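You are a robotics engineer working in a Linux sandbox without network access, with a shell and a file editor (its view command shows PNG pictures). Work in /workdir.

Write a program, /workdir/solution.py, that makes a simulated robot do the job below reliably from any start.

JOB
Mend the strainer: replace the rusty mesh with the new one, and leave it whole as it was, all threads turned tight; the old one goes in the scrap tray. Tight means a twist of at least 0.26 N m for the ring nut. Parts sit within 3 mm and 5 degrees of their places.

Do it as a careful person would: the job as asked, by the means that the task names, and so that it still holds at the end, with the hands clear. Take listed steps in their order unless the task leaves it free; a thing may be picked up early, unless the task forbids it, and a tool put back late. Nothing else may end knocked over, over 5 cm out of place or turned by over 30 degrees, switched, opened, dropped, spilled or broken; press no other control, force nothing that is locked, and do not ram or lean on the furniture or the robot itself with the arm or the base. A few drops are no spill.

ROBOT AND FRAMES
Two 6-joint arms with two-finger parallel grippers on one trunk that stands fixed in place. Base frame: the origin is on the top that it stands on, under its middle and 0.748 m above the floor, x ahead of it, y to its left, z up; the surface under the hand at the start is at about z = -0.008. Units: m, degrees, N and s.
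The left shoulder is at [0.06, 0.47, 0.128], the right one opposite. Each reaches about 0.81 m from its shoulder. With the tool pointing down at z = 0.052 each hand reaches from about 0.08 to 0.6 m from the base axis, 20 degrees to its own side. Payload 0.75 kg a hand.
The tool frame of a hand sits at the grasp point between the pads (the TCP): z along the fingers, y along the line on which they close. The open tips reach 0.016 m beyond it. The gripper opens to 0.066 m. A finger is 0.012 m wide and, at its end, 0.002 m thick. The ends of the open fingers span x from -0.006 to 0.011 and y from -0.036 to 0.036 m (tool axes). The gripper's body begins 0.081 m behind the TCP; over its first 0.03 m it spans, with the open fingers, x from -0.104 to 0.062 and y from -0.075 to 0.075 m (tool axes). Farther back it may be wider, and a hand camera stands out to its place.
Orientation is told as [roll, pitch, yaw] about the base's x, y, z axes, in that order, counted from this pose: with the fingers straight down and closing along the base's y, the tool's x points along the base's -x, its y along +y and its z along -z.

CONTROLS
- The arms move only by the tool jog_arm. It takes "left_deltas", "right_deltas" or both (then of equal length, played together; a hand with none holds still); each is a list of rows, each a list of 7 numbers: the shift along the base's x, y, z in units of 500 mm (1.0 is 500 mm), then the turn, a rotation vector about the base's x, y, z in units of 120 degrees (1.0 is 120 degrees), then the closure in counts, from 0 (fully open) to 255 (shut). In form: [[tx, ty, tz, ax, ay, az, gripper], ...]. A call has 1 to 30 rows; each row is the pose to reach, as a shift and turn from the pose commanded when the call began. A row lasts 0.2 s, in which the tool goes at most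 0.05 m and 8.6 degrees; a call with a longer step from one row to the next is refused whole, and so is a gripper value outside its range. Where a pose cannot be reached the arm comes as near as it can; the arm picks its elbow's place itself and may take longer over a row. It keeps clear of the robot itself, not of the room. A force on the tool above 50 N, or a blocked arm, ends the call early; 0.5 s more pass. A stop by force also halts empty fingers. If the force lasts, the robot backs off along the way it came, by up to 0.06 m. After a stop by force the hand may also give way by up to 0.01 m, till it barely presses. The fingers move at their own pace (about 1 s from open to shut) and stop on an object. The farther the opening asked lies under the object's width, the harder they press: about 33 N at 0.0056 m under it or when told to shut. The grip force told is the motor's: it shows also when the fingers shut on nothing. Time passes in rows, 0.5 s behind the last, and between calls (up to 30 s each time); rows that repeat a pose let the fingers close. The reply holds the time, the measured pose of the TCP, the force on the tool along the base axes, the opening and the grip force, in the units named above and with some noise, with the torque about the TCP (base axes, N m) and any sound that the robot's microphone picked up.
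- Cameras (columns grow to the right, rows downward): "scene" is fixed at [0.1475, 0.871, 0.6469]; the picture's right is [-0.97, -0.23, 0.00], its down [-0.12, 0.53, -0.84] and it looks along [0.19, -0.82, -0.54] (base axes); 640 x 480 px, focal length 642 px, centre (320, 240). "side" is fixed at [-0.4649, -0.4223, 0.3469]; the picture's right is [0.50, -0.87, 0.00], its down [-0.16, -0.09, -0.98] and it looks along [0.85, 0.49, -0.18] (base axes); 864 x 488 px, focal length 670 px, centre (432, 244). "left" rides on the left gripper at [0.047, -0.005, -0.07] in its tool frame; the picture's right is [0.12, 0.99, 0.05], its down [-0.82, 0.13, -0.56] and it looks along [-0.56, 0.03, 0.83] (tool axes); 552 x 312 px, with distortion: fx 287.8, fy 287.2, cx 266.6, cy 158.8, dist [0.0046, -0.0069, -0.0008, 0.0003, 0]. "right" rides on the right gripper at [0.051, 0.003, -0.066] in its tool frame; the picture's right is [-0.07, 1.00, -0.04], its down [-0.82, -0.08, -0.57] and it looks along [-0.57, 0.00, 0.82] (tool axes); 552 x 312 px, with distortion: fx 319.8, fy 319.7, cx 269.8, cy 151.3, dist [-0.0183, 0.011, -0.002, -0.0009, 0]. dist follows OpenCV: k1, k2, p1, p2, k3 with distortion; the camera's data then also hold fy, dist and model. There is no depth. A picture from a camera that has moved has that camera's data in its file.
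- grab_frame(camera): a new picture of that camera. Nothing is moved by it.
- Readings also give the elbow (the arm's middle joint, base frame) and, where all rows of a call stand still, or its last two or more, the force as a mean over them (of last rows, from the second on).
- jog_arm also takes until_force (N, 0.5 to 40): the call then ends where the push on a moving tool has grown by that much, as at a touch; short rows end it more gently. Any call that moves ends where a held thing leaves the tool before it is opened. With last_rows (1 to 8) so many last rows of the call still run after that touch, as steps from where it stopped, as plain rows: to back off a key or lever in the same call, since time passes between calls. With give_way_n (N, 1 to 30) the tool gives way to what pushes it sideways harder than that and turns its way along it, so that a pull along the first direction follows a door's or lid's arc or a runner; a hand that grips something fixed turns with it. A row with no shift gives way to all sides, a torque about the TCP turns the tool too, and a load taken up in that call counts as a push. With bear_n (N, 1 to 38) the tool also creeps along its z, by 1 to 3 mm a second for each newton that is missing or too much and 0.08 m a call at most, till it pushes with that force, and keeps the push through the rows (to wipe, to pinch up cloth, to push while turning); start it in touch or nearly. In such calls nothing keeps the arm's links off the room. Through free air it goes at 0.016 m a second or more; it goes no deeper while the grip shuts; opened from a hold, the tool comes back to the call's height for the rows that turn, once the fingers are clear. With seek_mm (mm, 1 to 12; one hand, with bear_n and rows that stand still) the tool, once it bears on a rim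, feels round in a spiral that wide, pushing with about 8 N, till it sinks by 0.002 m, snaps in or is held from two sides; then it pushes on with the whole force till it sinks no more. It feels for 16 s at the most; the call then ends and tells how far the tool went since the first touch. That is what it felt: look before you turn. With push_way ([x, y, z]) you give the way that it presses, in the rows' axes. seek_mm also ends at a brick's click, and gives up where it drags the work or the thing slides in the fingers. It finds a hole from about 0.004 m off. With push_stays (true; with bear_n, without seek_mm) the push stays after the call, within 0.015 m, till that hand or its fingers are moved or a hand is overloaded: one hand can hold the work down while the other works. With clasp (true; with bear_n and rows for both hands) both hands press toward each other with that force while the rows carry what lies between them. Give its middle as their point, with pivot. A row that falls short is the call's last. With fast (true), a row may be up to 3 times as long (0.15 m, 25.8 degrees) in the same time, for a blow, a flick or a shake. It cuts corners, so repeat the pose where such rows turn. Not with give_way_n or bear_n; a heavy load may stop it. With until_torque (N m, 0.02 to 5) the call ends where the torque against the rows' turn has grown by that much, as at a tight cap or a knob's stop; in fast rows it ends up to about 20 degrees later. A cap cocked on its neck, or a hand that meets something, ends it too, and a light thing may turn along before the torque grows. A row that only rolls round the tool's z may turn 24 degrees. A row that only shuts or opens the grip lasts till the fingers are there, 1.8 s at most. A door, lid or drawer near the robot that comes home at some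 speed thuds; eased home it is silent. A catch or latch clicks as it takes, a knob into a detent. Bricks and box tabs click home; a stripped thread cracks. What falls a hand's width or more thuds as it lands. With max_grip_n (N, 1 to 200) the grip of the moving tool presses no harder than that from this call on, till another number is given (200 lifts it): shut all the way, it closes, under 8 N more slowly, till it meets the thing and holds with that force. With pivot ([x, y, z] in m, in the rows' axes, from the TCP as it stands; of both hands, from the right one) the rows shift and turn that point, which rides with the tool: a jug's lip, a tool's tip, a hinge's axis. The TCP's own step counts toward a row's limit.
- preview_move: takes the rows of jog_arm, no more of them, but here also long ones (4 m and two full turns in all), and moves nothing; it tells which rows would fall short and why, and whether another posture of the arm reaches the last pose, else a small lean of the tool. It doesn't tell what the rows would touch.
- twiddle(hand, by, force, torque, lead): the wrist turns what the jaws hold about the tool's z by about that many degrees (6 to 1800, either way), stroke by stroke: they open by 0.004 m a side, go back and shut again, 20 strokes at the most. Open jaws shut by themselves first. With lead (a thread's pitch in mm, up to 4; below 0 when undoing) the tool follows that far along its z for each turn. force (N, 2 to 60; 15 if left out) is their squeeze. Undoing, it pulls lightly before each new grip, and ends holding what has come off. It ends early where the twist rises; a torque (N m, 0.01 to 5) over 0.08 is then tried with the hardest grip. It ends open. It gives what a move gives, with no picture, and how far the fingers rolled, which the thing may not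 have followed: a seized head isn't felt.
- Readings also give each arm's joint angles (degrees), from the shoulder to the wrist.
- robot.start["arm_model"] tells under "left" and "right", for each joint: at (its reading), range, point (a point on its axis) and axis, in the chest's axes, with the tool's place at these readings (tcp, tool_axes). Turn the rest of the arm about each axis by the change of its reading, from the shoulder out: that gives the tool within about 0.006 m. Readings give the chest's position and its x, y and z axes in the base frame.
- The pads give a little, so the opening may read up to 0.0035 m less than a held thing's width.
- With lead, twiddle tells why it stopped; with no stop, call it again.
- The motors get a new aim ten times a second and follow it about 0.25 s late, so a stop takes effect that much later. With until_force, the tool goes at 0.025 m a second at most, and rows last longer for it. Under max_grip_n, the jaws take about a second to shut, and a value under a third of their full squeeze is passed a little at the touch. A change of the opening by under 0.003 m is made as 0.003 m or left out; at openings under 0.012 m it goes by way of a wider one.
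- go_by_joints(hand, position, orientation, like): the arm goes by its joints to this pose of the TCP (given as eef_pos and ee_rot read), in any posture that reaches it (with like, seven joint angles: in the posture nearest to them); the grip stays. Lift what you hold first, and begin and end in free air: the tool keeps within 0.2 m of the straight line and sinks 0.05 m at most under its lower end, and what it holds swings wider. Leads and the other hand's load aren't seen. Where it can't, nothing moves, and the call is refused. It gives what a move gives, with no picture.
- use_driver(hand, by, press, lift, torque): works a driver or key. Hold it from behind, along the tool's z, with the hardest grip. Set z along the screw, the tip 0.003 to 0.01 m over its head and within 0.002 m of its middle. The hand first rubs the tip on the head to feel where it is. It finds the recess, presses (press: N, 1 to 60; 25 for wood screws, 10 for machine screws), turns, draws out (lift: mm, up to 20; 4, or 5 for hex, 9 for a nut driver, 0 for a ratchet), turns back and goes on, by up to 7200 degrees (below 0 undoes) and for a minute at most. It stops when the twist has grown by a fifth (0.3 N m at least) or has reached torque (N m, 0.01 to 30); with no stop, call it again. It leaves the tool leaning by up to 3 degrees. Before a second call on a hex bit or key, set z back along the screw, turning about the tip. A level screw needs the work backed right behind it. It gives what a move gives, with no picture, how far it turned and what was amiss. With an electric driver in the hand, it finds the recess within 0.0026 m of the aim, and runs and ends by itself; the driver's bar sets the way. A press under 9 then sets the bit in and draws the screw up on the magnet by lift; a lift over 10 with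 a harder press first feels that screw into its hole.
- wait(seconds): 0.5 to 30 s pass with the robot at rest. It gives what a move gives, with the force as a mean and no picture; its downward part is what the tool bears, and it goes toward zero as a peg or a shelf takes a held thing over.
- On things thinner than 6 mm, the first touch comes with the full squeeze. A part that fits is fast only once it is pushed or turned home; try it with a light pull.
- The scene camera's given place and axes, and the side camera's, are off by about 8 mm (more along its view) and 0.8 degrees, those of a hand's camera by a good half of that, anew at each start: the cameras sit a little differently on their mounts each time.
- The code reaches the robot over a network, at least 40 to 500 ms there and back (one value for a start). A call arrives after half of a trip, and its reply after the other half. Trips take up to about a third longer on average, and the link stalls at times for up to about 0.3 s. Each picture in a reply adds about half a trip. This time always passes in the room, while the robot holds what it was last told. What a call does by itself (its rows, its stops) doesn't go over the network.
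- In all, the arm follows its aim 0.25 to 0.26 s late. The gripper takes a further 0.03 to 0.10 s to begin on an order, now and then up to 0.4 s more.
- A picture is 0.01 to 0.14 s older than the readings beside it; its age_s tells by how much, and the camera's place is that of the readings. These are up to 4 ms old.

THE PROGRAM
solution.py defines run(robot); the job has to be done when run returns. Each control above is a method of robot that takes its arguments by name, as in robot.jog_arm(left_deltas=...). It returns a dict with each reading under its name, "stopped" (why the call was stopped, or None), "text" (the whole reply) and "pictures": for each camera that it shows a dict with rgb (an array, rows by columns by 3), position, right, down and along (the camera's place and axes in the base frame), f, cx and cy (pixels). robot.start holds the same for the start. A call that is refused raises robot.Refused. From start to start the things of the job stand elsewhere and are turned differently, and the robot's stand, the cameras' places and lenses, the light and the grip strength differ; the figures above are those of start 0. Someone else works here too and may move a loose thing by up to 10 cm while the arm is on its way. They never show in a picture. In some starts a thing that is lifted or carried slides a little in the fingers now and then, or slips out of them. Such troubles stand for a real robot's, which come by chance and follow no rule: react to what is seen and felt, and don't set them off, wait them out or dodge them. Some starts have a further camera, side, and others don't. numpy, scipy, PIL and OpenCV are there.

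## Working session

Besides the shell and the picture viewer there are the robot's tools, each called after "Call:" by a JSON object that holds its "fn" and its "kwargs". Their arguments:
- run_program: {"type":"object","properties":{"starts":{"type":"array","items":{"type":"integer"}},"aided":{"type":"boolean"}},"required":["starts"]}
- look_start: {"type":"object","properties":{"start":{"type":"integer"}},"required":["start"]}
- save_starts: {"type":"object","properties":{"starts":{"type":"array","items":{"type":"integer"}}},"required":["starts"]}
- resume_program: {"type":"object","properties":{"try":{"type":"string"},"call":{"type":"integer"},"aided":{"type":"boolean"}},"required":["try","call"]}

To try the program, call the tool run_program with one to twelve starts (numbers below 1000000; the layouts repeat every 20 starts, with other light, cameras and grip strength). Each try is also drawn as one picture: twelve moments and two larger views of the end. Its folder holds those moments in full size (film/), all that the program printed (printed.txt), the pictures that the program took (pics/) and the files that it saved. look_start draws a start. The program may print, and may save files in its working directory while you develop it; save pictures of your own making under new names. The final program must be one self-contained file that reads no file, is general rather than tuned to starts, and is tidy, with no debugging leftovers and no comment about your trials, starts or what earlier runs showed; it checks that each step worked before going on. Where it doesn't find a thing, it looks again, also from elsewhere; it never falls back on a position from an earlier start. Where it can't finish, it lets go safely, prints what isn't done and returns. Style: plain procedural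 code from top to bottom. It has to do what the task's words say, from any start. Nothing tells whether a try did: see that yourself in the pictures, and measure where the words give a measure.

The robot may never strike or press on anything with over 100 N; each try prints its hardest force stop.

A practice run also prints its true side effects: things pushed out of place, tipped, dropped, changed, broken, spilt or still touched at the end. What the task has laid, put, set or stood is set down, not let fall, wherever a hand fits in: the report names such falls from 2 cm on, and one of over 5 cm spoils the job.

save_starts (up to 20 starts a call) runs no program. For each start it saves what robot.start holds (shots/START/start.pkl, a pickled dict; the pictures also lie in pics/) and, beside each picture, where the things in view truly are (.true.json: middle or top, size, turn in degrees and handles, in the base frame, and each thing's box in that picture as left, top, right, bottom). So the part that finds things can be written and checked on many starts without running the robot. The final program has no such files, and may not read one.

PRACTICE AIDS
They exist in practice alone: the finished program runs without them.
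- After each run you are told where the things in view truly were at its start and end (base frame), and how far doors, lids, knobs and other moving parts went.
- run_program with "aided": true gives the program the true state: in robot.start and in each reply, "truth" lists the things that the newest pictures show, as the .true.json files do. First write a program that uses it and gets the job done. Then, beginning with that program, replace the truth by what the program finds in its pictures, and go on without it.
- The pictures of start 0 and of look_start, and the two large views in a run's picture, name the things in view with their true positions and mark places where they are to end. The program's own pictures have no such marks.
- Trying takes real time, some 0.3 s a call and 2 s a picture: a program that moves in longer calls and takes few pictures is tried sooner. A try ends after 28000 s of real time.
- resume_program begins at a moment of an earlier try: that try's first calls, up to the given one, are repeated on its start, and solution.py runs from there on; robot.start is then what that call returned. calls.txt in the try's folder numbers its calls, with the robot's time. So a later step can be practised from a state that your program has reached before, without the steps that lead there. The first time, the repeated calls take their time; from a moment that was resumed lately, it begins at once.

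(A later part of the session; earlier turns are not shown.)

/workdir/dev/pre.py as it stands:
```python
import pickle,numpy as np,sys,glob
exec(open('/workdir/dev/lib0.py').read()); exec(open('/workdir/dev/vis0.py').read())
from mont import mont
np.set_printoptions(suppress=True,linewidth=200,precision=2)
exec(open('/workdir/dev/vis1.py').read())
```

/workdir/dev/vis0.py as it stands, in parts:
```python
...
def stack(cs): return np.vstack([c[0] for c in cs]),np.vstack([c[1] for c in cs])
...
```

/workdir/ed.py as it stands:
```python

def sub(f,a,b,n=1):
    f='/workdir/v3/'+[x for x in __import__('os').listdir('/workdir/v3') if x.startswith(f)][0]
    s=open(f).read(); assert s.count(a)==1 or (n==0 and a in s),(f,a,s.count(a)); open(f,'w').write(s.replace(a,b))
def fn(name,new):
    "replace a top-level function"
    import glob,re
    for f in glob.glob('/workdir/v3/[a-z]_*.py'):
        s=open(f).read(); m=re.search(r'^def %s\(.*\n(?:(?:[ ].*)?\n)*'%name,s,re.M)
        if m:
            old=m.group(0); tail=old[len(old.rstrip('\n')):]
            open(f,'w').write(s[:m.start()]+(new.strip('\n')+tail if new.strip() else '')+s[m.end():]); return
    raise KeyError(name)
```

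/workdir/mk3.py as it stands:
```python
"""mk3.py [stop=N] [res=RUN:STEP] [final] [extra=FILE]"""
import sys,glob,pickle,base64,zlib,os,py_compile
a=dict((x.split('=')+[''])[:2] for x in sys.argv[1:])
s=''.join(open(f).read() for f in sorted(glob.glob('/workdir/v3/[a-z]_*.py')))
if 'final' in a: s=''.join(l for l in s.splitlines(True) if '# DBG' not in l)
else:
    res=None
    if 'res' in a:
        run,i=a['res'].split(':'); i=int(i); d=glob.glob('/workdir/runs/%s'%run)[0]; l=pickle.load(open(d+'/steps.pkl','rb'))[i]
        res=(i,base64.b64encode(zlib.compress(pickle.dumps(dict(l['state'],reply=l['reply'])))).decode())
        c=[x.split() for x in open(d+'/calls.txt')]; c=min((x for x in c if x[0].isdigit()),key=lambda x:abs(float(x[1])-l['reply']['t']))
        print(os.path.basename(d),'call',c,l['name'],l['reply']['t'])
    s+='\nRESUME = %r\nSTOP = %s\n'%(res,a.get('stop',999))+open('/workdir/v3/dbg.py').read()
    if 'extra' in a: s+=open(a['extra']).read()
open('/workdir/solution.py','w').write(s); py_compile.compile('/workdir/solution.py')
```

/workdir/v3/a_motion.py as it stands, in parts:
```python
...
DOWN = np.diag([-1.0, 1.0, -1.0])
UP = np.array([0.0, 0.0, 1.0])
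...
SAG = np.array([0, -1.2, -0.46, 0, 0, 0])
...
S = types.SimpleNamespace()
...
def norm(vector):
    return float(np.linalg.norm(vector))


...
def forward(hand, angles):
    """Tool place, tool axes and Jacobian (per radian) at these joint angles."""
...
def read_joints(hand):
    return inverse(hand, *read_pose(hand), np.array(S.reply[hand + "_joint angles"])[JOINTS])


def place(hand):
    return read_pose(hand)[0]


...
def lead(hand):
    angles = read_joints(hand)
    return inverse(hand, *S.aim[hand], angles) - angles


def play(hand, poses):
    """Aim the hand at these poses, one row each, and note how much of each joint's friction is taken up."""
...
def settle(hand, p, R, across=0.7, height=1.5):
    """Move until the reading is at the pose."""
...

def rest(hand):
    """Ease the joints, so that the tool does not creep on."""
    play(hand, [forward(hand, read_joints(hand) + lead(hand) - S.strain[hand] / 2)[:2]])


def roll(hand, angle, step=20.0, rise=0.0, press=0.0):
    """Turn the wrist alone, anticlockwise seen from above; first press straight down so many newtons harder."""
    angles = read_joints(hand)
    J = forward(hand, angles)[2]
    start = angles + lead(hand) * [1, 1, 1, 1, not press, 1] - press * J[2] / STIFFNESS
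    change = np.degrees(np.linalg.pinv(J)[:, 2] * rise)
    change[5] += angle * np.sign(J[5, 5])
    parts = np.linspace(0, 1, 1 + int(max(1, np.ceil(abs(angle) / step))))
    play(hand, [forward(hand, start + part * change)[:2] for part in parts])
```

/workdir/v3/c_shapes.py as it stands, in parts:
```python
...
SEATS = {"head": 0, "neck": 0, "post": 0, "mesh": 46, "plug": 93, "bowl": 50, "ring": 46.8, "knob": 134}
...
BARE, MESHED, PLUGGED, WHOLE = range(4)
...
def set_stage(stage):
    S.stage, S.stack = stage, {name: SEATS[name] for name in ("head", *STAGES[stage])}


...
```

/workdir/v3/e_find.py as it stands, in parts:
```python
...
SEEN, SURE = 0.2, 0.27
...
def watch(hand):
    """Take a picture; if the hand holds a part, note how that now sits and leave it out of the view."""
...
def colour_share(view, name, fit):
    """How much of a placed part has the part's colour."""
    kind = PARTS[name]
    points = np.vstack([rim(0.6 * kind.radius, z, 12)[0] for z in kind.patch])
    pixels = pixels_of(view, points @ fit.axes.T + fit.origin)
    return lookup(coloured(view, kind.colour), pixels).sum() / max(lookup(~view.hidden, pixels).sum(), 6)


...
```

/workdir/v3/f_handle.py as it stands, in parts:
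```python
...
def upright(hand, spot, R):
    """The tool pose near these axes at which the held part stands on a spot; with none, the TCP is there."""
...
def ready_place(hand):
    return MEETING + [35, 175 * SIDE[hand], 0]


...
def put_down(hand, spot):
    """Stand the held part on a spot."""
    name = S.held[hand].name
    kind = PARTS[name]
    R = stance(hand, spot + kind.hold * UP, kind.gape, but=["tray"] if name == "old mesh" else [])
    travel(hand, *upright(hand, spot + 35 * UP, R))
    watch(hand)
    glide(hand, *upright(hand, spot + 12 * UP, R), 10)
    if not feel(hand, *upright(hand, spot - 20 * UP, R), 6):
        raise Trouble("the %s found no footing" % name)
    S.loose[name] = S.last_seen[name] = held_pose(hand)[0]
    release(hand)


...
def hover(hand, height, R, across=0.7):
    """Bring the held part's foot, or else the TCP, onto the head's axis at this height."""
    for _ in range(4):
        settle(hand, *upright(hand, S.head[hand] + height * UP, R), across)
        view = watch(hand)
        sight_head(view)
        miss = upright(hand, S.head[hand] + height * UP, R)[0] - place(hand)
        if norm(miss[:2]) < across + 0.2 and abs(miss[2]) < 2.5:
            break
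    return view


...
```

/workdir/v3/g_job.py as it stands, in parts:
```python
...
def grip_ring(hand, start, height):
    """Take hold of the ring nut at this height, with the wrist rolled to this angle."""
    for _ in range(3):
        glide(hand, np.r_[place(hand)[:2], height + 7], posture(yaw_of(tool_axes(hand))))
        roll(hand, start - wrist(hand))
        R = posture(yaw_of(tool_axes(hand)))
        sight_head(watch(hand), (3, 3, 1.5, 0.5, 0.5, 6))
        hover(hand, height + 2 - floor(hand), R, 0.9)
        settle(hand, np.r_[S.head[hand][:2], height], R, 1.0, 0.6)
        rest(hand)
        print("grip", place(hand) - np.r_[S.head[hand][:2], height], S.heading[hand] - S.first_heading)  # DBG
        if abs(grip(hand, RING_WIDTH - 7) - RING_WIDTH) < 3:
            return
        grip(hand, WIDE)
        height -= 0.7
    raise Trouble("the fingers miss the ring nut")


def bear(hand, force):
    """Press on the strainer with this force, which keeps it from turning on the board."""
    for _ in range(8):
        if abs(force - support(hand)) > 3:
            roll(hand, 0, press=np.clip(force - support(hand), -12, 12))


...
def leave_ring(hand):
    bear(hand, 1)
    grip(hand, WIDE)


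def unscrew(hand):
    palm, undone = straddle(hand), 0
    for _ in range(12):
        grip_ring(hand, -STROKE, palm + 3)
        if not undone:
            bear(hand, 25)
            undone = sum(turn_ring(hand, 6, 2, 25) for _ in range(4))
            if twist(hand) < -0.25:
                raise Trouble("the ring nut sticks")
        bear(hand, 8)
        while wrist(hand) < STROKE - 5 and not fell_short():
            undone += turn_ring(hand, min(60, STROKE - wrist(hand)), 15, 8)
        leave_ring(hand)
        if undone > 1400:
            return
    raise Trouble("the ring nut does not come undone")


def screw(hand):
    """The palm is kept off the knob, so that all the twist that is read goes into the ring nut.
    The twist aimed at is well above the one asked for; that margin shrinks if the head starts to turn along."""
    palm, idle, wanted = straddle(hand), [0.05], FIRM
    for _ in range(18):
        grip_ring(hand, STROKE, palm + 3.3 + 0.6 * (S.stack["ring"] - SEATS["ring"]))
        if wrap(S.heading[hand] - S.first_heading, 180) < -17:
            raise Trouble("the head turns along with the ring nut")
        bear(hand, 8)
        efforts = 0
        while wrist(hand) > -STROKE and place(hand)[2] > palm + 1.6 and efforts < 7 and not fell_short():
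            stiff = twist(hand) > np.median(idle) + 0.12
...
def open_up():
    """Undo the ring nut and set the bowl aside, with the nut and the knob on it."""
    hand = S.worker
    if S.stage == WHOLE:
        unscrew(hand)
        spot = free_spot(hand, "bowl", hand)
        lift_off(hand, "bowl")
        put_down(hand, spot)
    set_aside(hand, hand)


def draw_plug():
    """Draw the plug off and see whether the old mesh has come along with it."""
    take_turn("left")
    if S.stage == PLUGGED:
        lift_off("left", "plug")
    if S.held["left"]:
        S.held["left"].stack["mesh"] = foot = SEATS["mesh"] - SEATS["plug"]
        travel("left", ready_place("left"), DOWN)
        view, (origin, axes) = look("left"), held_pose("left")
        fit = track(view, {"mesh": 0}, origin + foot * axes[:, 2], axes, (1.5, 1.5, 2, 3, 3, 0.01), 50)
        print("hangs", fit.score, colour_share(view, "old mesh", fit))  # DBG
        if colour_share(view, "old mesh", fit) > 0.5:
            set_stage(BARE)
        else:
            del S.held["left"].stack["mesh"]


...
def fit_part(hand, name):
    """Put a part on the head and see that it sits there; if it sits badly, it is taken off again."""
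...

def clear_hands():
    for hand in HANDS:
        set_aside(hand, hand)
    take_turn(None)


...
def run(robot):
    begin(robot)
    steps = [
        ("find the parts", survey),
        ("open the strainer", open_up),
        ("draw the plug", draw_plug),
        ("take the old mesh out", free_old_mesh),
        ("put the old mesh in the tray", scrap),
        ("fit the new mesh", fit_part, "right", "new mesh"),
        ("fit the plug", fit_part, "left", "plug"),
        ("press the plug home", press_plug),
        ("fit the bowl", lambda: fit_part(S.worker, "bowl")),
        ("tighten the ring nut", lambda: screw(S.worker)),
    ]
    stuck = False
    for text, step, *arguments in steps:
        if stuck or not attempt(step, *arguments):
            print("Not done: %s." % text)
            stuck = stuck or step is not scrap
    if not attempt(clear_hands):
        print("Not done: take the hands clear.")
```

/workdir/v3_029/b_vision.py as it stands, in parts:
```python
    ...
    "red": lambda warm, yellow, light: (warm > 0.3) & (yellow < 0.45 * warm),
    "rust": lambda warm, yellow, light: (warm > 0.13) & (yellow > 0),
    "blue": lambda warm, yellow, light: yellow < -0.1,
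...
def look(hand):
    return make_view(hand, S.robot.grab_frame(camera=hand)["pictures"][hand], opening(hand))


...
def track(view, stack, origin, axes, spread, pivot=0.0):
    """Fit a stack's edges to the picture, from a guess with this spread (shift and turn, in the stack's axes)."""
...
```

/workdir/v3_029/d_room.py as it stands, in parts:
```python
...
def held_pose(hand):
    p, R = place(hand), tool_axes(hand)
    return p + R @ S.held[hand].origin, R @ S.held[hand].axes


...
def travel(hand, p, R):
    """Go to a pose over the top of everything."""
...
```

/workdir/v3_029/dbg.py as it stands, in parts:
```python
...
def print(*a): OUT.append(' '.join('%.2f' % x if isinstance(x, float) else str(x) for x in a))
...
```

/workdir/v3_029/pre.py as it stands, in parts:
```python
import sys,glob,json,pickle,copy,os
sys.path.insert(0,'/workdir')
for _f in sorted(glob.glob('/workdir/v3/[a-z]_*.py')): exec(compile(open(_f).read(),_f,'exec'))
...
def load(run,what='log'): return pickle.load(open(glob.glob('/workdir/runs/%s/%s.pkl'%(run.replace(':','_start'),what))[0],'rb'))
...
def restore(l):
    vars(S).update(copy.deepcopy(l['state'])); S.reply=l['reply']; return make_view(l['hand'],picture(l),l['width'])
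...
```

```bash
cd /workdir && cat > /tmp/e2.py <<'E'
import sys; sys.path.insert(0,'/workdir')
from ed import *
fn('rest','''
def rest(hand):
    """Aim the joints at where they are, so that the tool neither pushes nor creeps on."""
    play(hand, [forward(hand, read_joints(hand) + SAG)[:2]])
    S.strain[hand] = np.zeros(6)
''')
sub('a_','start = angles + lead(hand) * [1, 1, 1, 1, not press, 1] - press','start = angles + lead(hand) - press')
sub('g_','''        settle(hand, np.r_[S.head[hand][:2], height], R, 1.0, 0.6)
        rest(hand)
''','''        for _ in range(4):
            settle(hand, np.r_[S.head[hand][:2], height], R, 1.1, 0.6)
            rest(hand)
            if abs(place(hand)[2] - height) < 0.8 and norm((place(hand) - S.head[hand])[:2]) < 1.5:
                break
''')
sub('g_','''    bear(hand, 1)
''','''    rest(hand)
''')
sub('g_','''        S.held["left"].stack["mesh"] = foot = SEATS["mesh"] - SEATS["plug"]
        travel("left", ready_place("left"), DOWN)
        view, (origin, axes) = look("left"), held_pose("left")
        fit = track(view, {"mesh": 0}, origin + foot * axes[:, 2], axes, (1.5, 1.5, 2, 3, 3, 0.01), 50)
        print("hangs", fit.score, colour_share(view, "old mesh", fit))  # DBG
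        if colour_share(view, "old mesh", fit) > 0.5:
            set_stage(BARE)
        else:
            del S.held["left"].stack["mesh"]
''','''        stack = S.held["left"].stack
        stack["mesh"] = SEATS["mesh"] - SEATS["plug"]
        travel("left", ready_place("left"), DOWN)
        mesh = {"mesh": stack.pop("mesh")}
        view = watch("left")
        fit = track(view, mesh, *held_pose("left"), (1, 1, 2, 3, 3, 0.01))
        print("hangs", fit.score, fit.seen)  # DBG
        if fit.score > SEEN:
            stack.update(mesh)
            set_stage(BARE)
''')
sub('b_','(warm > 0.13) & (yellow > 0)','(warm > 0.03) & (warm + yellow > 0.15)')
sub('f_','''    travel(hand, *upright(hand, spot + 35 * UP, R))
''','''    spot = spot - min(S.held[hand].stack.values()) * UP
    travel(hand, *upright(hand, spot + 35 * UP, R))
''')
sub('g_','''def unscrew(hand):
''','''def unscrew():
    hand = S.worker
''')
sub('g_','unscrew(hand)','unscrew()')
sub('g_','def screw(hand):','def screw():')
sub('g_','''    palm, idle, wanted =''','''    hand = S.worker
    palm, idle, wanted =''')
sub('g_','lambda: screw(S.worker)','screw')
sub('g_','lambda: fit_part(S.worker, "bowl")','fit_bowl')
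sub('g_','''def clear_hands''','''def fit_bowl():
    fit_part(S.worker, "bowl")


def clear_hands''')
E
python3 /tmp/e2.py && python3 mk3.py && cat > /tmp/t.py <<'E'
exec(open('/workdir/v3/pre.py').read())
def test(l):
    global look
    v=restore(l); look=lambda h:v; S.held['left'].stack.pop('mesh',None); v=watch('left')
    f=track(v,{'mesh':-47},*held_pose('left'),(1,1,2,3,3,.01)); return '%.2f/%.2f'%(f.score,f.seen)
for s in (2,9,13,32,16,17,18,19):
    L=load('032:%d'%s); print(s,test([l for l in L if l['tag']=='draw_plug'][0]),end='; ')
print()
for r in ('032:16','032:18','029:2','029:9','029:10','029:11','029:14','029:15','029:32'):
    L=load(r); print(r,test([l for l in L if l['tag'].endswith('hand_over/watch') and l['hand']=='left'][-1]),end='; ')
E
python3 /tmp/t.py; grep -h "^gate\|^gauge\|^seat\|tight" runs/032_start16/out.txt; python3 - <<'E'
exec(open('/workdir/v3/pre.py').read())
L=load('032:19'); print([i for i,l in enumerate(L) if l['tag'].startswith('draw_plug')])
E
```

```text
2 0.48/0.31; 9 0.35/0.29; 13 0.41/0.28; 32 0.39/0.28; 16 0.49/0.30; 17 0.41/0.29; 18 0.41/0.29; 19 0.38/0.30; 
032:16 -0.02/0.30; 032:18 0.03/0.30; 029:2 -0.00/0.30; 029:9 0.01/0.20; 029:10 0.01/0.29; 029:11 -0.01/0.31; 029:14 0.01/0.34; 029:15 0.02/0.29; 029:32 0.00/0.28; gate new mesh [ 0.1 -0.8 50.2] 52
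seat new mesh [ 0.3  0.3 48.9]
gauge new mesh 0.38 0.75 1.61 0.64
gate plug [-0.1 -0.5 97.1] 100.50
seat plug [ 0.3 -2.5 93.7]
gauge plug 0.31 1.00 1.06 2.10
gauge plug 0.33 1.00 0.99 2.04
gate bowl [ 0.2 -0.4 96.6] 98
gate bowl [-0.4  0.9 49.3] 54
seat bowl [-0.3  0.7 49.3]
gauge bowl 0.40 0.75 -0.01 1.09
tight 0.26 0.06 0.42 3.50 15.70
tight 0.32 0.06 0.40 2.10 15.70
tight 0.35 0.06 0.38 0.70 17.90
tight 0.40 0.06 0.36 2.80 12.70
tight 0.49 0.06 0.34 1.10 19.70
tight 0.34 0.06 0.32 2.00 13.20
tight 0.34 0.06 0.31 0.80 19.90
tight 0.33 0.06 0.31 1.50 14.60
tight 0.41 0.06 0.31 2.20 16.90
[41, 42, 43, 44, 45, 46]
```

```bash
cd /workdir && ls && wc -l v3/*.py && cat mk3.py && cat ed.py
```

```text
__pycache__
dev
ed.py
hd.py
mk.sh
mk2.sh
mk3.py
mont.py
pics
res.py
rg.py
runs
see.py
shots
solution.py
st.py
start0
tab.py
tr.py
v2
v3
v3_029
v3_knoboff
xp
xp_det.py
xp_det2.py
  310 v3/a_motion.py
  334 v3/b_vision.py
   41 v3/c_shapes.py
  120 v3/d_room.py
   56 v3/dbg.py
  253 v3/e_find.py
  272 v3/f_handle.py
  297 v3/g_job.py
   25 v3/pre.py
 1708 total
"""mk3.py [stop=N] [res=RUN:STEP] [final] [extra=FILE]"""
import sys,glob,pickle,base64,zlib,os,py_compile
a=dict((x.split('=')+[''])[:2] for x in sys.argv[1:])
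s=''.join(open(f).read() for f in sorted(glob.glob('/workdir/v3/[a-z]_*.py')))
if 'final' in a: s=''.join(l for l in s.splitlines(True) if '# DBG' not in l)
else:
    res=None
    if 'res' in a:
        run,i=a['res'].split(':'); i=int(i); d=glob.glob('/workdir/runs/%s'%run)[0]; l=pickle.load(open(d+'/steps.pkl','rb'))[i]
        res=(i,base64.b64encode(zlib.compress(pickle.dumps(dict(l['state'],reply=l['reply'])))).decode())
        c=[x.split() for x in open(d+'/calls.txt')]; c=min((x for x in c if x[0].isdigit()),key=lambda x:abs(float(x[1])-l['reply']['t']))
        print(os.path.basename(d),'call',c,l['name'],l['reply']['t'])
    s+='\nRESUME = %r\nSTOP = %s\n'%(res,a.get('stop',999))+open('/workdir/v3/dbg.py').read()
    if 'extra' in a: s+=open(a['extra']).read()
open('/workdir/solution.py','w').write(s); py_compile.compile('/workdir/solution.py')

def sub(f,a,b,n=1):
    f='/workdir/v3/'+[x for x in __import__('os').listdir('/workdir/v3') if x.startswith(f)][0]
    s=open(f).read(); assert s.count(a)==1 or (n==0 and a in s),(f,a,s.count(a)); open(f,'w').write(s.replace(a,b))
def fn(name,new):
    "replace a top-level function"
    import glob,re
    for f in glob.glob('/workdir/v3/[a-z]_*.py'):
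        s=open(f).read(); m=re.search(r'^def %s\(.*\n(?:(?:[ ].*)?\n)*'%name,s,re.M)
        if m:
            old=m.group(0); tail=old[len(old.rstrip('\n')):]
            open(f,'w').write(s[:m.start()]+(new.strip('\n')+tail if new.strip() else '')+s[m.end():]); return
    raise KeyError(name)
```

```bash
cd /workdir && cat v3/a_motion.py v3/b_vision.py
```

```text
import types

import cv2
import numpy as np
from scipy.optimize import least_squares
from scipy.spatial.transform import Rotation

# Lengths are in millimetres and angles in degrees throughout.
HANDS = ("left", "right")
OTHER, SIDE = {"left": "right", "right": "left"}, {"left": 1, "right": -1}
JOINTS = [0, 1, 3, 4, 5, 6]
DOWN = np.diag([-1.0, 1.0, -1.0])
UP = np.array([0.0, 0.0, 1.0])
WRIST_REACH = 597.0
WIDE = 66.0

# A joint's aim leads its reading by its sag, and by its friction in the way that it runs.
SAG = np.array([0, -1.2, -0.46, 0, 0, 0])
FRICTION = np.array([0.12, 1.05, 0.32, 0.05, 0.13, 0.12])
STIFFNESS = np.array([750, 4600, 4000, 180, 650, 180])  # N mm for each degree of lead

S = types.SimpleNamespace()


class Trouble(Exception):
    """A step went wrong."""


# ---------------------------------------------------------------- geometry

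def turn(vector):
    return Rotation.from_rotvec(vector, degrees=True).as_matrix()


def turn_of(matrix):
    return Rotation.from_matrix(matrix).as_rotvec(degrees=True)


def about_z(angle):
    return turn([0, 0, angle])


def norm(vector):
    return float(np.linalg.norm(vector))


def wrap(angle, period=360):
    return (angle + period / 2) % period - period / 2


def bearing(vector):
    return float(np.degrees(np.arctan2(vector[1], vector[0])))


def turn_onto(a, b):
    """The shortest turn that takes one direction to another."""
    axis = np.cross(a, b)
    return turn(axis * np.degrees(np.arctan2(norm(axis), a @ b)) / max(norm(axis), 1e-9))


def posture(yaw, tilt=0.0):
    """Tool axes: fingers down, tilted forward toward the yaw, with the camera behind them."""
    return about_z(yaw) @ turn([0, -tilt, 0]) @ DOWN


def yaw_of(R):
    return bearing(R[:, 1]) - 90


# ---------------------------------------------------------------- arm model

def arm_model(start, hand):
    data = start["arm_model"][hand]
    chest = np.array(start["chest position"])
    axes = np.array(data["axis"])[JOINTS]
    return types.SimpleNamespace(
        at=np.array(data["at"])[JOINTS],
        points=(np.array(data["point"])[JOINTS] + chest) * 1000,
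        axes=axes / np.linalg.norm(axes, axis=1)[:, None],
        tcp=(np.array(data["tcp"]) + chest) * 1000,
        tool=Rotation.from_matrix(np.array(data["tool_axes"]).T).as_matrix())


def forward(hand, angles):
    """Tool place, tool axes and Jacobian (per radian) at these joint angles."""
    arm = S.arm[hand]
    R, t, axes, points = np.eye(3), np.zeros(3), [], []
    for axis, point, step in zip(arm.axes, arm.points, turn(arm.axes * (angles - arm.at)[:, None])):
        axes.append(R @ axis)
        points.append(R @ point + t)
        t, R = t + R @ (point - step @ point), R @ step
    p = R @ arm.tcp + t
    return p, R @ arm.tool, np.hstack([np.cross(axes, p - np.array(points)), axes]).T


def inverse(hand, p, R, angles):
    angles = np.array(angles, float)
    weight = np.array([1, 1, 1, 1000, 1000, 1000.0])
    for _ in range(40):
        p0, R0, J = forward(hand, angles)
        error = np.r_[p - p0, np.radians(turn_of(R @ R0.T))] * weight
        if np.abs(error).max() < 0.005:
            break
        J = J * weight[:, None]
        step = np.degrees(np.linalg.solve(J.T @ J + np.eye(6), J.T @ error))
        angles += step * min(1, 15 / max(np.abs(step).max(), 1e-9))
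    return angles


def shoulder(hand):
    return S.arm[hand].points[1]


def outward(hand, p):
    return bearing(p - shoulder(hand))


def stretch(hand, p, R=DOWN):
    """Distance from the shoulder to the wrist with the tool at this pose."""
    arm = S.arm[hand]
    length = (arm.tcp - arm.points[4]) @ arm.tool[:, 2]
    return norm(p - length * R[:, 2] - shoulder(hand))


# ---------------------------------------------------------------- readings

def read_pose(hand):
    angles = S.reply[hand + "_ee_rot"]
    return np.array(S.reply[hand + "_eef_pos"]) * 1000, Rotation.from_euler("xyz", angles, degrees=True).as_matrix() @ DOWN


def read_joints(hand):
    return inverse(hand, *read_pose(hand), np.array(S.reply[hand + "_joint angles"])[JOINTS])


def place(hand):
    return read_pose(hand)[0]


def opening(hand):
    return S.reply[hand + "_width"] * 1000


def support(hand):
    """Upward force on the tool."""
    return S.reply[hand + "_contact_force"][2]


def twist(hand):
    """Torque about the tool's axis, anticlockwise seen from above."""
    return -read_pose(hand)[1][:, 2] @ S.reply[hand + "_ft_torque"]


def wrist(hand):
    """How far the wrist is rolled from its middle, anticlockwise seen from above."""
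    angles = read_joints(hand)
    return angles[5] * np.sign(forward(hand, angles)[2][5, 5])


def lean(hand, p):
    """Turn from the tool axes as read to the true ones; it swings with the arm."""
    swing = about_z(outward(hand, p))
    return swing @ S.lean[hand] @ swing.T


def tool_axes(hand):
    p, R = read_pose(hand)
    return lean(hand, p) @ R


# ---------------------------------------------------------------- moving

def fell_short():
    return "out of reach" in S.reply["text"]


def lead(hand):
    angles = read_joints(hand)
    return inverse(hand, *S.aim[hand], angles) - angles


def play(hand, poses):
    """Aim the hand at these poses, one row each, and note how much of each joint's friction is taken up."""
    angles, extra = read_joints(hand), lead(hand)
    for first in range(0, len(poses), 30):
        p0, R0 = S.aim[hand]
        part = poses[first:first + 30]
        rows = [[*((p - p0) / 500).tolist(), *(turn_of(R @ R0.T) / 120).tolist(), S.closure[hand]] for p, R in part]
        S.reply = S.robot.jog_arm(**{hand + "_deltas": rows})
        S.aim[hand] = part[-1]
        if S.reply["stopped"]:
            S.aim[hand] = forward(hand, read_joints(hand) + 0.3 * SAG)[:2]
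            raise Trouble("the %s arm was stopped: %s" % (hand, S.reply["stopped"]))
        if fell_short():
            S.aim[hand] = forward(hand, read_joints(hand) + SAG + S.strain[hand])[:2]
            return
    run = read_joints(hand) - angles
    strained = np.clip(S.strain[hand] + lead(hand) - extra, -FRICTION, FRICTION)
    S.strain[hand] = np.where(np.abs(run) > np.maximum(0.07, FRICTION / 4), np.sign(run) * FRICTION, strained)


def glide(hand, p, R, step=30.0):
    """Go straight to a pose (R: true axes), giving each joint the lead that it needs."""
    p = np.array(p, float)
    R = lean(hand, p).T @ R
    if stretch(hand, p, R) > WRIST_REACH:
        raise Trouble("a pose is out of reach")
    p0, R0 = read_pose(hand)
    swing = turn_of(R @ R0.T)
    count = int(max(1, np.ceil(norm(p - p0) / step), np.ceil(norm(swing) / 6)))
    mark = angles = read_joints(hand)
    strain, aims = S.strain[hand], []
    for part in np.arange(1, count + 1) / count:
        before, angles = angles, inverse(hand, p0 + part * (p - p0), turn(part * swing) @ R0, angles)
        runs = np.abs(angles - mark) > 0.12
        strain, mark = np.where(runs, np.sign(angles - mark) * FRICTION, strain), np.where(runs, angles, mark)
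        aims += [angles + SAG + strain] if aims else [before + SAG + strain, angles + SAG + strain]
    poses = [S.aim[hand]]
    for aim in aims:
        (pa, Ra), (pb, Rb, _) = poses[-1], forward(hand, aim)
        swing = turn_of(Rb @ Ra.T)
        count = int(max(1, np.ceil(norm(pb - pa) / 48), np.ceil(norm(swing) / 8.3)))
        poses += [(pa + part * (pb - pa), turn(part * swing) @ Ra) for part in np.arange(1, count + 1) / count]
    play(hand, poses[1:] + poses[-1:])
    S.strain[hand] = strain
    S.aim[hand] = forward(hand, read_joints(hand) + 0.88 * lead(hand) + 0.12 * (SAG + strain))[:2]


def tip(hand):
    """The point that has to be placed, in the tool's axes."""
    return S.held[hand].origin if S.held[hand] else np.zeros(3)


def miss(hand, p, R):
    return place(hand) - p + (tool_axes(hand) - R) @ tip(hand)


def creep(hand, p, R):
    """One short step toward a pose; rather than reverse the sticky shoulder, the tool pitches a little."""
    angles = read_joints(hand)
    run = inverse(hand, p, lean(hand, p).T @ R, angles) - angles
    _, axes, J = forward(hand, angles)
    pitch = np.linalg.pinv(J) @ np.r_[np.cross(axes @ tip(hand), J[3:, 1]), J[3:, 1]]
    if abs(run[1]) < 0.6 * abs(pitch[1]) and np.sign(run[1]) * S.strain[hand][1] < FRICTION[1] / 2:
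        run -= pitch * run[1] / pitch[1]
    uptake = np.where(np.abs(run) > 0.05, np.sign(run) * FRICTION - S.strain[hand], 0)
    play(hand, [forward(hand, angles + lead(hand) + run + uptake)[:2]] * 2)


def settle(hand, p, R, across=0.7, height=1.5):
    """Move until the reading is at the pose."""
    for _ in range(7):
        off, askew = miss(hand, p, R), norm(turn_of(tool_axes(hand) @ R.T))
        if norm(off[:2]) < across and abs(off[2]) < height and askew < 1:
            return
        if norm(off) > 8 or askew > 2.5 or abs(support(hand)) > 6:
            glide(hand, p, R, 10)
        else:
            creep(hand, p, R)


def nudge(hand, rise=0.0, rows=2):
    """Raise or lower the aim, whatever the tool meets."""
    p, R = S.aim[hand]
    play(hand, [(p + rise * UP, R)] * rows)


def feel(hand, p, R, force, step=2.0):
    """Creep straight down to a place; tells whether this force held the tool up before it."""
    for _ in range(int((place(hand)[2] - p[2]) / step + force + 8)):
        height = place(hand)[2]
        if support(hand) > 5:
            nudge(hand, -max(1.5, (force - support(hand)) / 4))
        else:
            creep(hand, np.r_[p[:2], height - step], R)
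        if place(hand)[2] < p[2]:
            return False
        if support(hand) > force + 8 * max(0, height - place(hand)[2] - 0.6):
            break
    return True


def ease(hand):
    """Stop pushing or pulling."""
    for _ in range(5):
        if abs(support(hand) - 1) > 3.5:
            nudge(hand, (support(hand) - 1) / 2.5)


def grip(hand, width):
    S.closure[hand] = int(round(255 * (1 - width / WIDE)))
    nudge(hand)
    return opening(hand)


def rest(hand):
    """Aim the joints at where they are, so that the tool neither pushes nor creeps on."""
    play(hand, [forward(hand, read_joints(hand) + SAG)[:2]])
    S.strain[hand] = np.zeros(6)


def roll(hand, angle, step=20.0, rise=0.0, press=0.0):
    """Turn the wrist alone, anticlockwise seen from above; first press straight down so many newtons harder."""
    angles = read_joints(hand)
    J = forward(hand, angles)[2]
    start = angles + lead(hand) - press * J[2] / STIFFNESS
    change = np.degrees(np.linalg.pinv(J)[:, 2] * rise)
    change[5] += angle * np.sign(J[5, 5])
    parts = np.linspace(0, 1, 1 + int(max(1, np.ceil(abs(angle) / step))))
    play(hand, [forward(hand, start + part * change)[:2] for part in parts])

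# ---------------------------------------------------------------- cameras

def camera_axes(picture):
    return Rotation.from_matrix(np.array([picture["right"], picture["down"], picture["along"]]).T).as_matrix()


def project(picture, points):
    """Pixels of points given in the camera's axes."""
    depth = np.maximum(points[..., 2], 1e-3)
    x, y = points[..., 0] / depth, points[..., 1] / depth
    k1, k2, p1, p2, k3 = picture.get("dist", np.zeros(5))
    r2 = np.minimum(x * x + y * y, 2.5)
    scale = 1 + k1 * r2 + k2 * r2 ** 2 + k3 * r2 ** 3
    x, y = (x * scale + 2 * p1 * x * y + p2 * (r2 + 2 * x * x), y * scale + p1 * (r2 + 2 * y * y) + 2 * p2 * x * y)
    return np.stack([picture["f"] * x + picture["cx"] - 0.5, picture.get("fy", picture["f"]) * y + picture["cy"] - 0.5], -1)


def profiles(image, pixels, normals, reach):
    """Slope of the image along a short line through each pixel."""
    offsets = np.arange(-reach - 1, reach + 1.01, 0.5)
    spots = (pixels[:, None] + offsets[None, :, None] * normals[:, None]).astype(np.float32)
    values = cv2.remap(image, spots[..., 0], spots[..., 1], cv2.INTER_LINEAR, borderMode=cv2.BORDER_REPLICATE)
    return offsets[2:-2], (values[:, 4:] - values[:, :-4]) / 2


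def peaks(offsets, slopes):
    index, rows = np.clip(slopes.argmax(1), 1, len(offsets) - 2), np.arange(len(slopes))
    a, b, c = slopes[rows, index - 1], slopes[rows, index], slopes[rows, index + 1]
    fine = np.clip(0.5 * (a - c) / np.minimum(a - 2 * b + c, -1e-6), -1, 1)
    return offsets[index] + 0.5 * fine, np.where((b >= a) & (b >= c), b, 0)


# Three edges of a finger in the tool's axes, and the part of each that the camera sees.
FINGER_EDGES = np.array([[[-17.96, 4.61, -30], [-0.83, -0.12, 17]],
                         [[-2, 0.01, 15.14], [8, 0.15, 15.44]],
                         [[7.93, 0.94, 17], [17.42, 21.69, -30]]])
FINGER_SPANS = [np.linspace(0, 0.93, 20), np.linspace(0.25, 0.75, 6), np.linspace(0.05, 0.8, 20)]
FINGER_OUTLINE = np.array([[-27, 7, -55], [-2, -0.3, 16.5], [8.6, -0.3, 16.5], [8.6, 1.5, 16.5],
                           [21, 29, -46], [21, 90, -46], [-27, 90, -55]])


def calibrate(hand, picture):
    """Find how the hand's camera truly sits from the fingers in its picture."""
    p, R = read_pose(hand)
    spot, axes = R.T @ (np.array(picture["position"]) * 1000 - p), R.T @ camera_axes(picture)
    S.told_mount[hand] = spot, axes
    points, tangents = [], []
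    for side in (-1, 1):
        for edge, span in zip(FINGER_EDGES, FINGER_SPANS):
            a, b = (edge + [0, opening(hand) / 2, 0]) * [1, side, 1]
            points.append(a + span[:, None] * (b - a))
            tangents.append(np.tile(side * (b - a) / norm(b - a), (len(span), 1)))
    points, tangents = np.vstack(points), np.vstack(tangents)
    image = np.log(cv2.GaussianBlur(picture["rgb"].astype(np.float32).mean(2), (0, 0), 0.7) + 40)

    def seen(x, where):
        return project(picture, (where - spot - x[:3]) @ (turn(x[3:]) @ axes))

    x, spread = np.zeros(6), np.array([4, 4, 4, 0.3, 0.3, 0.3])
    for reach in (30, 25, 18, 12, 8, 4, 3, 2, 2):
        pixels = seen(x, points)
        along = seen(x, points + 0.1 * tangents) - pixels
        normals = along[:, ::-1] * [1, -1] / np.linalg.norm(along, axis=1)[:, None]
        offset, strength = peaks(*profiles(image, pixels, normals, reach))
        good = (strength > 0.08) & (pixels > 4).all(1) & (pixels < np.array(image.shape[::-1]) - 5).all(1)
        found = pixels + offset[:, None] * normals
        x = least_squares(lambda y: np.r_[((seen(y, points) - found) * normals).sum(1)[good] / max(0.5, reach / 5), y / spread],
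                          x, loss="soft_l1").x
    S.mount[hand] = spot + x[:3], turn(x[3:]) @ axes


def tints_of(picture):
    """Red over green, green over blue and lightness, as logarithms."""
    red, green, blue = np.moveaxis(np.log(cv2.GaussianBlur(picture["rgb"].astype(np.float32), (0, 0), 1.5) + 8), 2, 0)
    return np.array([red - green, green - blue, np.minimum(np.minimum(red, green), blue)])


def white_of(picture):
    """The tint of the lightest part of a picture, which is the white table."""
    tints = tints_of(picture)
    return np.median(tints[:, tints[2] >= np.percentile(tints[2], 92)], axis=1)[:, None, None]


COLOURS = {
    "red": lambda warm, yellow, light: (warm > 0.3) & (yellow < 0.45 * warm),
    "rust": lambda warm, yellow, light: (warm > 0.03) & (warm + yellow > 0.15),
    "blue": lambda warm, yellow, light: yellow < -0.1,
    "white": lambda warm, yellow, light: (np.hypot(warm, yellow) < 0.13) & (light > -1.1),
    "yellow": lambda warm, yellow, light: (yellow > 0.15) & (np.abs(warm - 0.04) < 0.12 + 0.1 * yellow),
    "board": lambda warm, yellow, light: np.hypot(warm + 0.24, yellow - 0.12) < 0.15,
    "clear": lambda warm, yellow, light: warm < 0.2,
}


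def coloured(view, colour):
    return COLOURS[colour](*view.tints) & ~view.hidden


def edge_maps(image):
    """How much of an edge each pixel is, for eight directions of the edge's normal."""
    gx, gy = [cv2.Sobel(image, cv2.CV_32F, *order, scale=1 / 8) for order in ((1, 0), (0, 1))]
    slopes = np.array([np.linalg.norm(gx * np.cos(a) + gy * np.sin(a), axis=2) for a in np.arange(8) * np.pi / 8], np.float32)
    merit = slopes / (slopes + 8)
    return np.array([cv2.GaussianBlur(layer, (0, 0), 1.0) for layer in merit - np.roll(merit, 4, axis=0)])


def lookup(image, pixels, along=None):
    """Values at these pixels, 0 outside the picture; edge maps also need the way that each edge runs."""
    height, width = image.shape[-2:]
    u, v = np.round(pixels[..., 0]).astype(int), np.round(pixels[..., 1]).astype(int)
    index = np.clip(v, 0, height - 1), np.clip(u, 0, width - 1)
    if along is not None:
        index = np.round(np.arctan2(along[:, 0], -along[:, 1]) * 8 / np.pi).astype(int) % 8, *index
    return image[index] * ((u >= 0) & (u < width) & (v >= 0) & (v < height))


def make_view(hand, picture, width):
    """A hand camera's picture with the camera's place and axes, and where the fingers hide the scene."""
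    told_spot, told_axes = S.told_mount[hand]
    spot, axes = S.mount[hand]
    R = camera_axes(picture) @ told_axes.T
    p = np.array(picture["position"]) * 1000 - R @ told_spot
    tool = lean(hand, p) @ R
    fingers = np.zeros(picture["rgb"].shape[:2], np.uint8)
    plain = {key: value for key, value in picture.items() if key != "dist"}
    for side in (-1, 1):
        corners = (FINGER_OUTLINE + [0, width / 2, 0]) * [1, side, 1]
        cv2.fillPoly(fingers, [np.round(project(plain, (corners - spot) @ axes)).astype(np.int32)], 1)
    hidden = cv2.dilate(fingers, np.ones((7, 7)), borderType=cv2.BORDER_CONSTANT, borderValue=1) > 0
    image = np.log(cv2.GaussianBlur(picture["rgb"].astype(np.float32), (0, 0), 0.8) + 50) * 150
    return types.SimpleNamespace(
        hand=hand, picture=picture, tcp=p, tool=tool, eye=p + tool @ spot, axes=tool @ axes, hidden=hidden,
        image=image, edges=edge_maps(image), tints=tints_of(picture) - S.white[hand])


def look(hand):
    return make_view(hand, S.robot.grab_frame(camera=hand)["pictures"][hand], opening(hand))


def pixels_of(view, points):
    return project(view.picture, (np.asarray(points, float) - view.eye) @ view.axes)


def rays_of(view, pixels):
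    picture = view.picture
    matrix = np.array([[picture["f"], 0, picture["cx"]], [0, picture.get("fy", picture["f"]), picture["cy"]], [0, 0, 1.0]])
    flat = cv2.undistortPoints(np.asarray(pixels, float).reshape(-1, 1, 2) + 0.5, matrix,
                               np.array(picture.get("dist", np.zeros(5)), float)).reshape(-1, 2)
    return np.c_[flat, np.ones(len(flat))] @ view.axes.T


def spots_at(view, pixels, height):
    """Where the rays through these pixels meet a level plane."""
    rays = rays_of(view, pixels)
    return view.eye + rays * ((height - view.eye[2]) / np.minimum(rays[:, 2], -1e-3))[:, None]


# ---------------------------------------------------------------- edge models

def rim(radius, z, count=48):
    angles = np.arange(count) * 2 * np.pi / count
    return (np.c_[radius * np.cos(angles), radius * np.sin(angles), np.full(count, z)],
            np.c_[-np.sin(angles), np.cos(angles), np.zeros(count)])


def segment(a, b, count):
    a, b = np.array(a, float), np.array(b, float)
    return np.linspace(a, b, count + 2)[1:-1], np.tile((b - a) / norm(b - a), (count, 1))


def flanks(radius, z0, z1, eye, count=8):
    """The two outline edges of an upright cylinder."""
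    distance = norm(eye[:2])
    if distance < radius * 1.02:
        return []
    angles = np.arctan2(eye[1], eye[0]) + np.array([-1, 1]) * np.arccos(radius / distance)
    return [segment([x, y, z0], [x, y, z1], count) for x, y in zip(radius * np.cos(angles), radius * np.sin(angles))]


def covered(points, eye, solids, margin=0.15):
    """Which points lie behind one of these upright cylinders (radius, bottom, top)."""
    result, way = np.zeros(len(points), bool), eye - points
    way[:, 2] += 1e-9
    for radius, z0, z1 in solids:
        a, b = (z0 + margin - points[:, 2]) / way[:, 2], (z1 - margin - points[:, 2]) / way[:, 2]
        low, high = np.maximum(np.minimum(a, b), 0), np.minimum(np.maximum(a, b), 1)
        nearest = np.clip(-(points[:, :2] * way[:, :2]).sum(1) / (way[:, :2] ** 2).sum(1), low, high)
        result |= (low < high) & (np.linalg.norm(points[:, :2] + nearest[:, None] * way[:, :2], axis=1) < radius - margin)
    return result


def join(curves):
    return np.vstack([points for points, _ in curves]), np.vstack([tangents for _, tangents in curves])


def head_edges(eye):
    """Foot plate, body and pipe ends of the head; its x runs along the pipes."""
    curves = [rim(26.8, 5.3, 40), *flanks(26.8, 5.3, 40, eye, 4)]
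    for side in (-1, 1):
        curves += [segment([-45.5, side * 40, 5.3], [45.5, side * 40, 5.3], 20),
                   segment([side * 54.6, -31, 5.3], [side * 54.6, 31, 5.3], 16)]
    corner, tangents = rim(9.1, 5.3, 16)
    slanted = (np.abs(corner[:, :2]) > 0.1).all(1)
    curves.append((corner[slanted] + np.sign(corner[slanted]) * [45.5, 30.9, 0], tangents[slanted]))
    centre, lay, stand = np.array([0, 0, 24.7]), [1, 2, 0], [2, 0, 1]
    pipe_eye = (eye - centre)[lay]
    corners = np.radians(60 * np.arange(7))
    corners = np.c_[17 * np.cos(corners), 17 * np.sin(corners), np.zeros(7)]
    pipes = []
    for side in (-1, 1):
        pipes += [*flanks(12.75, side * 28, side * 40.6, pipe_eye, 4), *flanks(10.4, side * 52, side * 66, pipe_eye, 4),
                  rim(10.1, side * 66, 24)]
        for a, b in zip(corners, corners[1:]):
            pipes += [segment(a + side * 40.6 * UP, a + side * 52 * UP, 3),
                      *[segment(a + side * x * UP, b + side * x * UP, 4) for x in (40.6, 52)]]
    points, tangents = join(curves + [(p[:, stand] + centre, t[:, stand]) for p, t in pipes])
    solids = [(12.75, -40.6, 40.6), (10.1, -66, 66), (14.7, 40.6, 52), (14.7, -52, -40.6)]
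    keep = ~covered((points - centre)[:, lay], pipe_eye, solids, 0.05) & ~covered(points, eye, [(26.8, 5.3, 45)])
    return points[keep], tangents[keep]


def edges_of(stack, eye):
    """Visible edges of parts stacked on one axis, given as {name: height of its foot}."""
    curves, solids = [], []
    for name, foot in stack.items():
        shape = SHAPES[name]
        if name == "head":
            curves.append(head_edges(eye))
        curves += [rim(radius, foot + z, count) for radius, z, count in shape["rims"]]
        for radius, z0, z1, count in shape["flanks"]:
            curves += flanks(radius, foot + z0, foot + z1, eye, count)
        solids += [(radius, foot + z0, foot + z1) for radius, z0, z1 in shape["solids"]]
    points, tangents = join(curves)
    keep = ~covered(points, eye, solids)
    keep[0] |= not keep.any()
    return points[keep], tangents[keep]


def outline(view, stack, origin, axes):
    """A placed stack's edge points, their pixels and the way that each edge runs in the picture."""
    points, tangents = edges_of(stack, (view.eye - origin) @ axes)
    points = points @ axes.T + origin
    pixels = pixels_of(view, points)
    along = pixels_of(view, points + 0.05 * tangents @ axes.T) - pixels
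    return points, pixels, along / (np.linalg.norm(along, axis=1)[:, None] + 1e-12)


def sides_of(view, pixels, origin, axes):
    """Weights that average an outline's points over each of its four sides."""
    a, b = pixels_of(view, [origin, origin + axes[:, 2]])
    offsets = pixels - (pixels.min(0) + pixels.max(0)) / 2
    angles = np.degrees(np.arctan2(offsets[:, 1], offsets[:, 0])) - bearing(b - a)
    member = (np.round(angles / 90) % 4)[:, None] == np.arange(4)
    return member / np.maximum(member.sum(0), 1)


def judge(view, stack, origin, axes):
    """A placed stack with scores for how well the picture bears it out, in all and on its weakest side."""
    _, pixels, along = outline(view, stack, origin, axes)
    seen = lookup(~view.hidden, pixels)
    merit = lookup(view.edges, pixels, along) * seen
    return types.SimpleNamespace(origin=origin, axes=axes, seen=seen.mean(), score=merit.sum() / max(seen.sum(), 0.3 * len(seen)),
                                 weakest=(merit @ sides_of(view, pixels, origin, axes)).min())


def best(fits):
    return max(fits, key=lambda fit: fit.score, default=None)


def clearest(fits):
    return max(fits, key=lambda fit: fit.score + fit.weakest + fit.seen / 5, default=None)


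def track(view, stack, origin, axes, spread, pivot=0.0):
    """Fit a stack's edges to the picture, from a guess with this spread (shift and turn, in the stack's axes)."""
    spread, centre = np.array(spread, float), pivot * UP

    def pose(x):
        R = axes @ turn(x[3:])
        return origin + axes @ (centre + x[:3]) - R @ centre, R

    def measure(x, reach):
        p, R = pose(x)
        points, pixels, along = outline(view, stack, p, R)
        keep = lookup(~view.hidden, pixels)
        keep[0] |= not keep.any()
        points, pixels, along = (points[keep] - p) @ R, pixels[keep], along[keep]
        normals = along[:, ::-1] * [1, -1]
        lines = [profiles(view.image, pixels + side * along, normals, reach) for side in (-1.2, 0, 1.2)]
        moved = [pixels_of(view, points @ R.T + p) for p, R in map(pose, x + np.eye(6) / 100)]
        return lines[0][0], np.linalg.norm(sum(slopes for _, slopes in lines) / 3, axis=2), ((moved - pixels) * normals).sum(2).T * 100

    offsets, slopes, J = measure(np.zeros(6), 45)
    merit = slopes / (slopes + 12)
    merit -= cv2.blur(merit, (25, 1))
    random, trials, rows = np.random.default_rng(0), np.zeros((1, 6)), np.arange(len(J))
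    for count, blur, scale in ((6000, 5, 1), (3000, 3.6, 0.4), (2000, 2.4, 0.16), (1500, 1.6, 0.064)):
        soft = cv2.GaussianBlur(merit, (0, 1), sigmaX=blur, sigmaY=0.01)
        trials = trials[random.integers(len(trials), size=count)] + random.normal(size=(count, 6)) * spread * scale
        index = np.clip(np.round((trials @ J.T - offsets[0]) * 2).astype(int), 0, len(offsets) - 1)
        score = soft[rows, index].mean(1) - 0.001 * ((trials / spread) ** 2).sum(1)
        trials = trials[np.argsort(-score)[:count // 100]]
    x = trials[0]
    for reach in (3, 2.5, 2, 1.5):
        offsets, slopes, J = measure(x, reach)
        offset, strength = peaks(offsets, slopes)
        step, scale = np.zeros(6), reach / 4
        for _ in range(4):
            miss = J @ step - offset
            weight = (strength > 4) * strength / (strength + 8) / (scale ** 2 + miss ** 2) / 2
            step -= np.linalg.solve(J.T @ (J * weight[:, None]) + np.diag(spread ** -2), J.T @ (weight * miss) + (x + step) / spread ** 2)
        x = x + step
    return judge(view, stack, *pose(x))


def scan(view, stack, origin, axes, reach, plane=np.eye(3)[:, :2]):
    """Score the places of a stack on a plane round a guess; gives (score, origin, axes) for each tile of it."""
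    edges, results = view.edges * ~view.hidden, []
    tile = float(np.clip(norm(origin - view.eye) / 6, 20, 45))
    count = int(np.ceil(reach / tile - 0.5))
    for shift in tile * (np.argwhere(np.ones((2 * count + 1,) * 2)) - count):
        p = origin + plane @ shift
        distance = (p - view.eye) @ view.axes[:, 2]
        if norm(shift) > reach + tile / 2 or not 40 < distance < 520 or norm((p - view.eye) @ view.axes[:, :2] * [1, 1.5]) > 1.5 * distance:
            continue
        points, pixels, along = outline(view, stack, p, axes)
        side = int(np.clip(tile * view.picture["f"] / distance / 1.5, 4, 40))
        steps = (np.argwhere(np.ones((side, side))) + 0.5) / side - 0.5
        J = np.array([pixels_of(view, points + way * tile / 2) - pixels_of(view, points - way * tile / 2) for way in plane.T])
        sides = lookup(edges, pixels + np.tensordot(steps, J, 1), along) @ sides_of(view, pixels, p, axes)
        score = sides.mean(1) + sides.min(1)
        results.append((float(score.max()), p + tile * plane @ steps[score.argmax()], axes))
    return results
```

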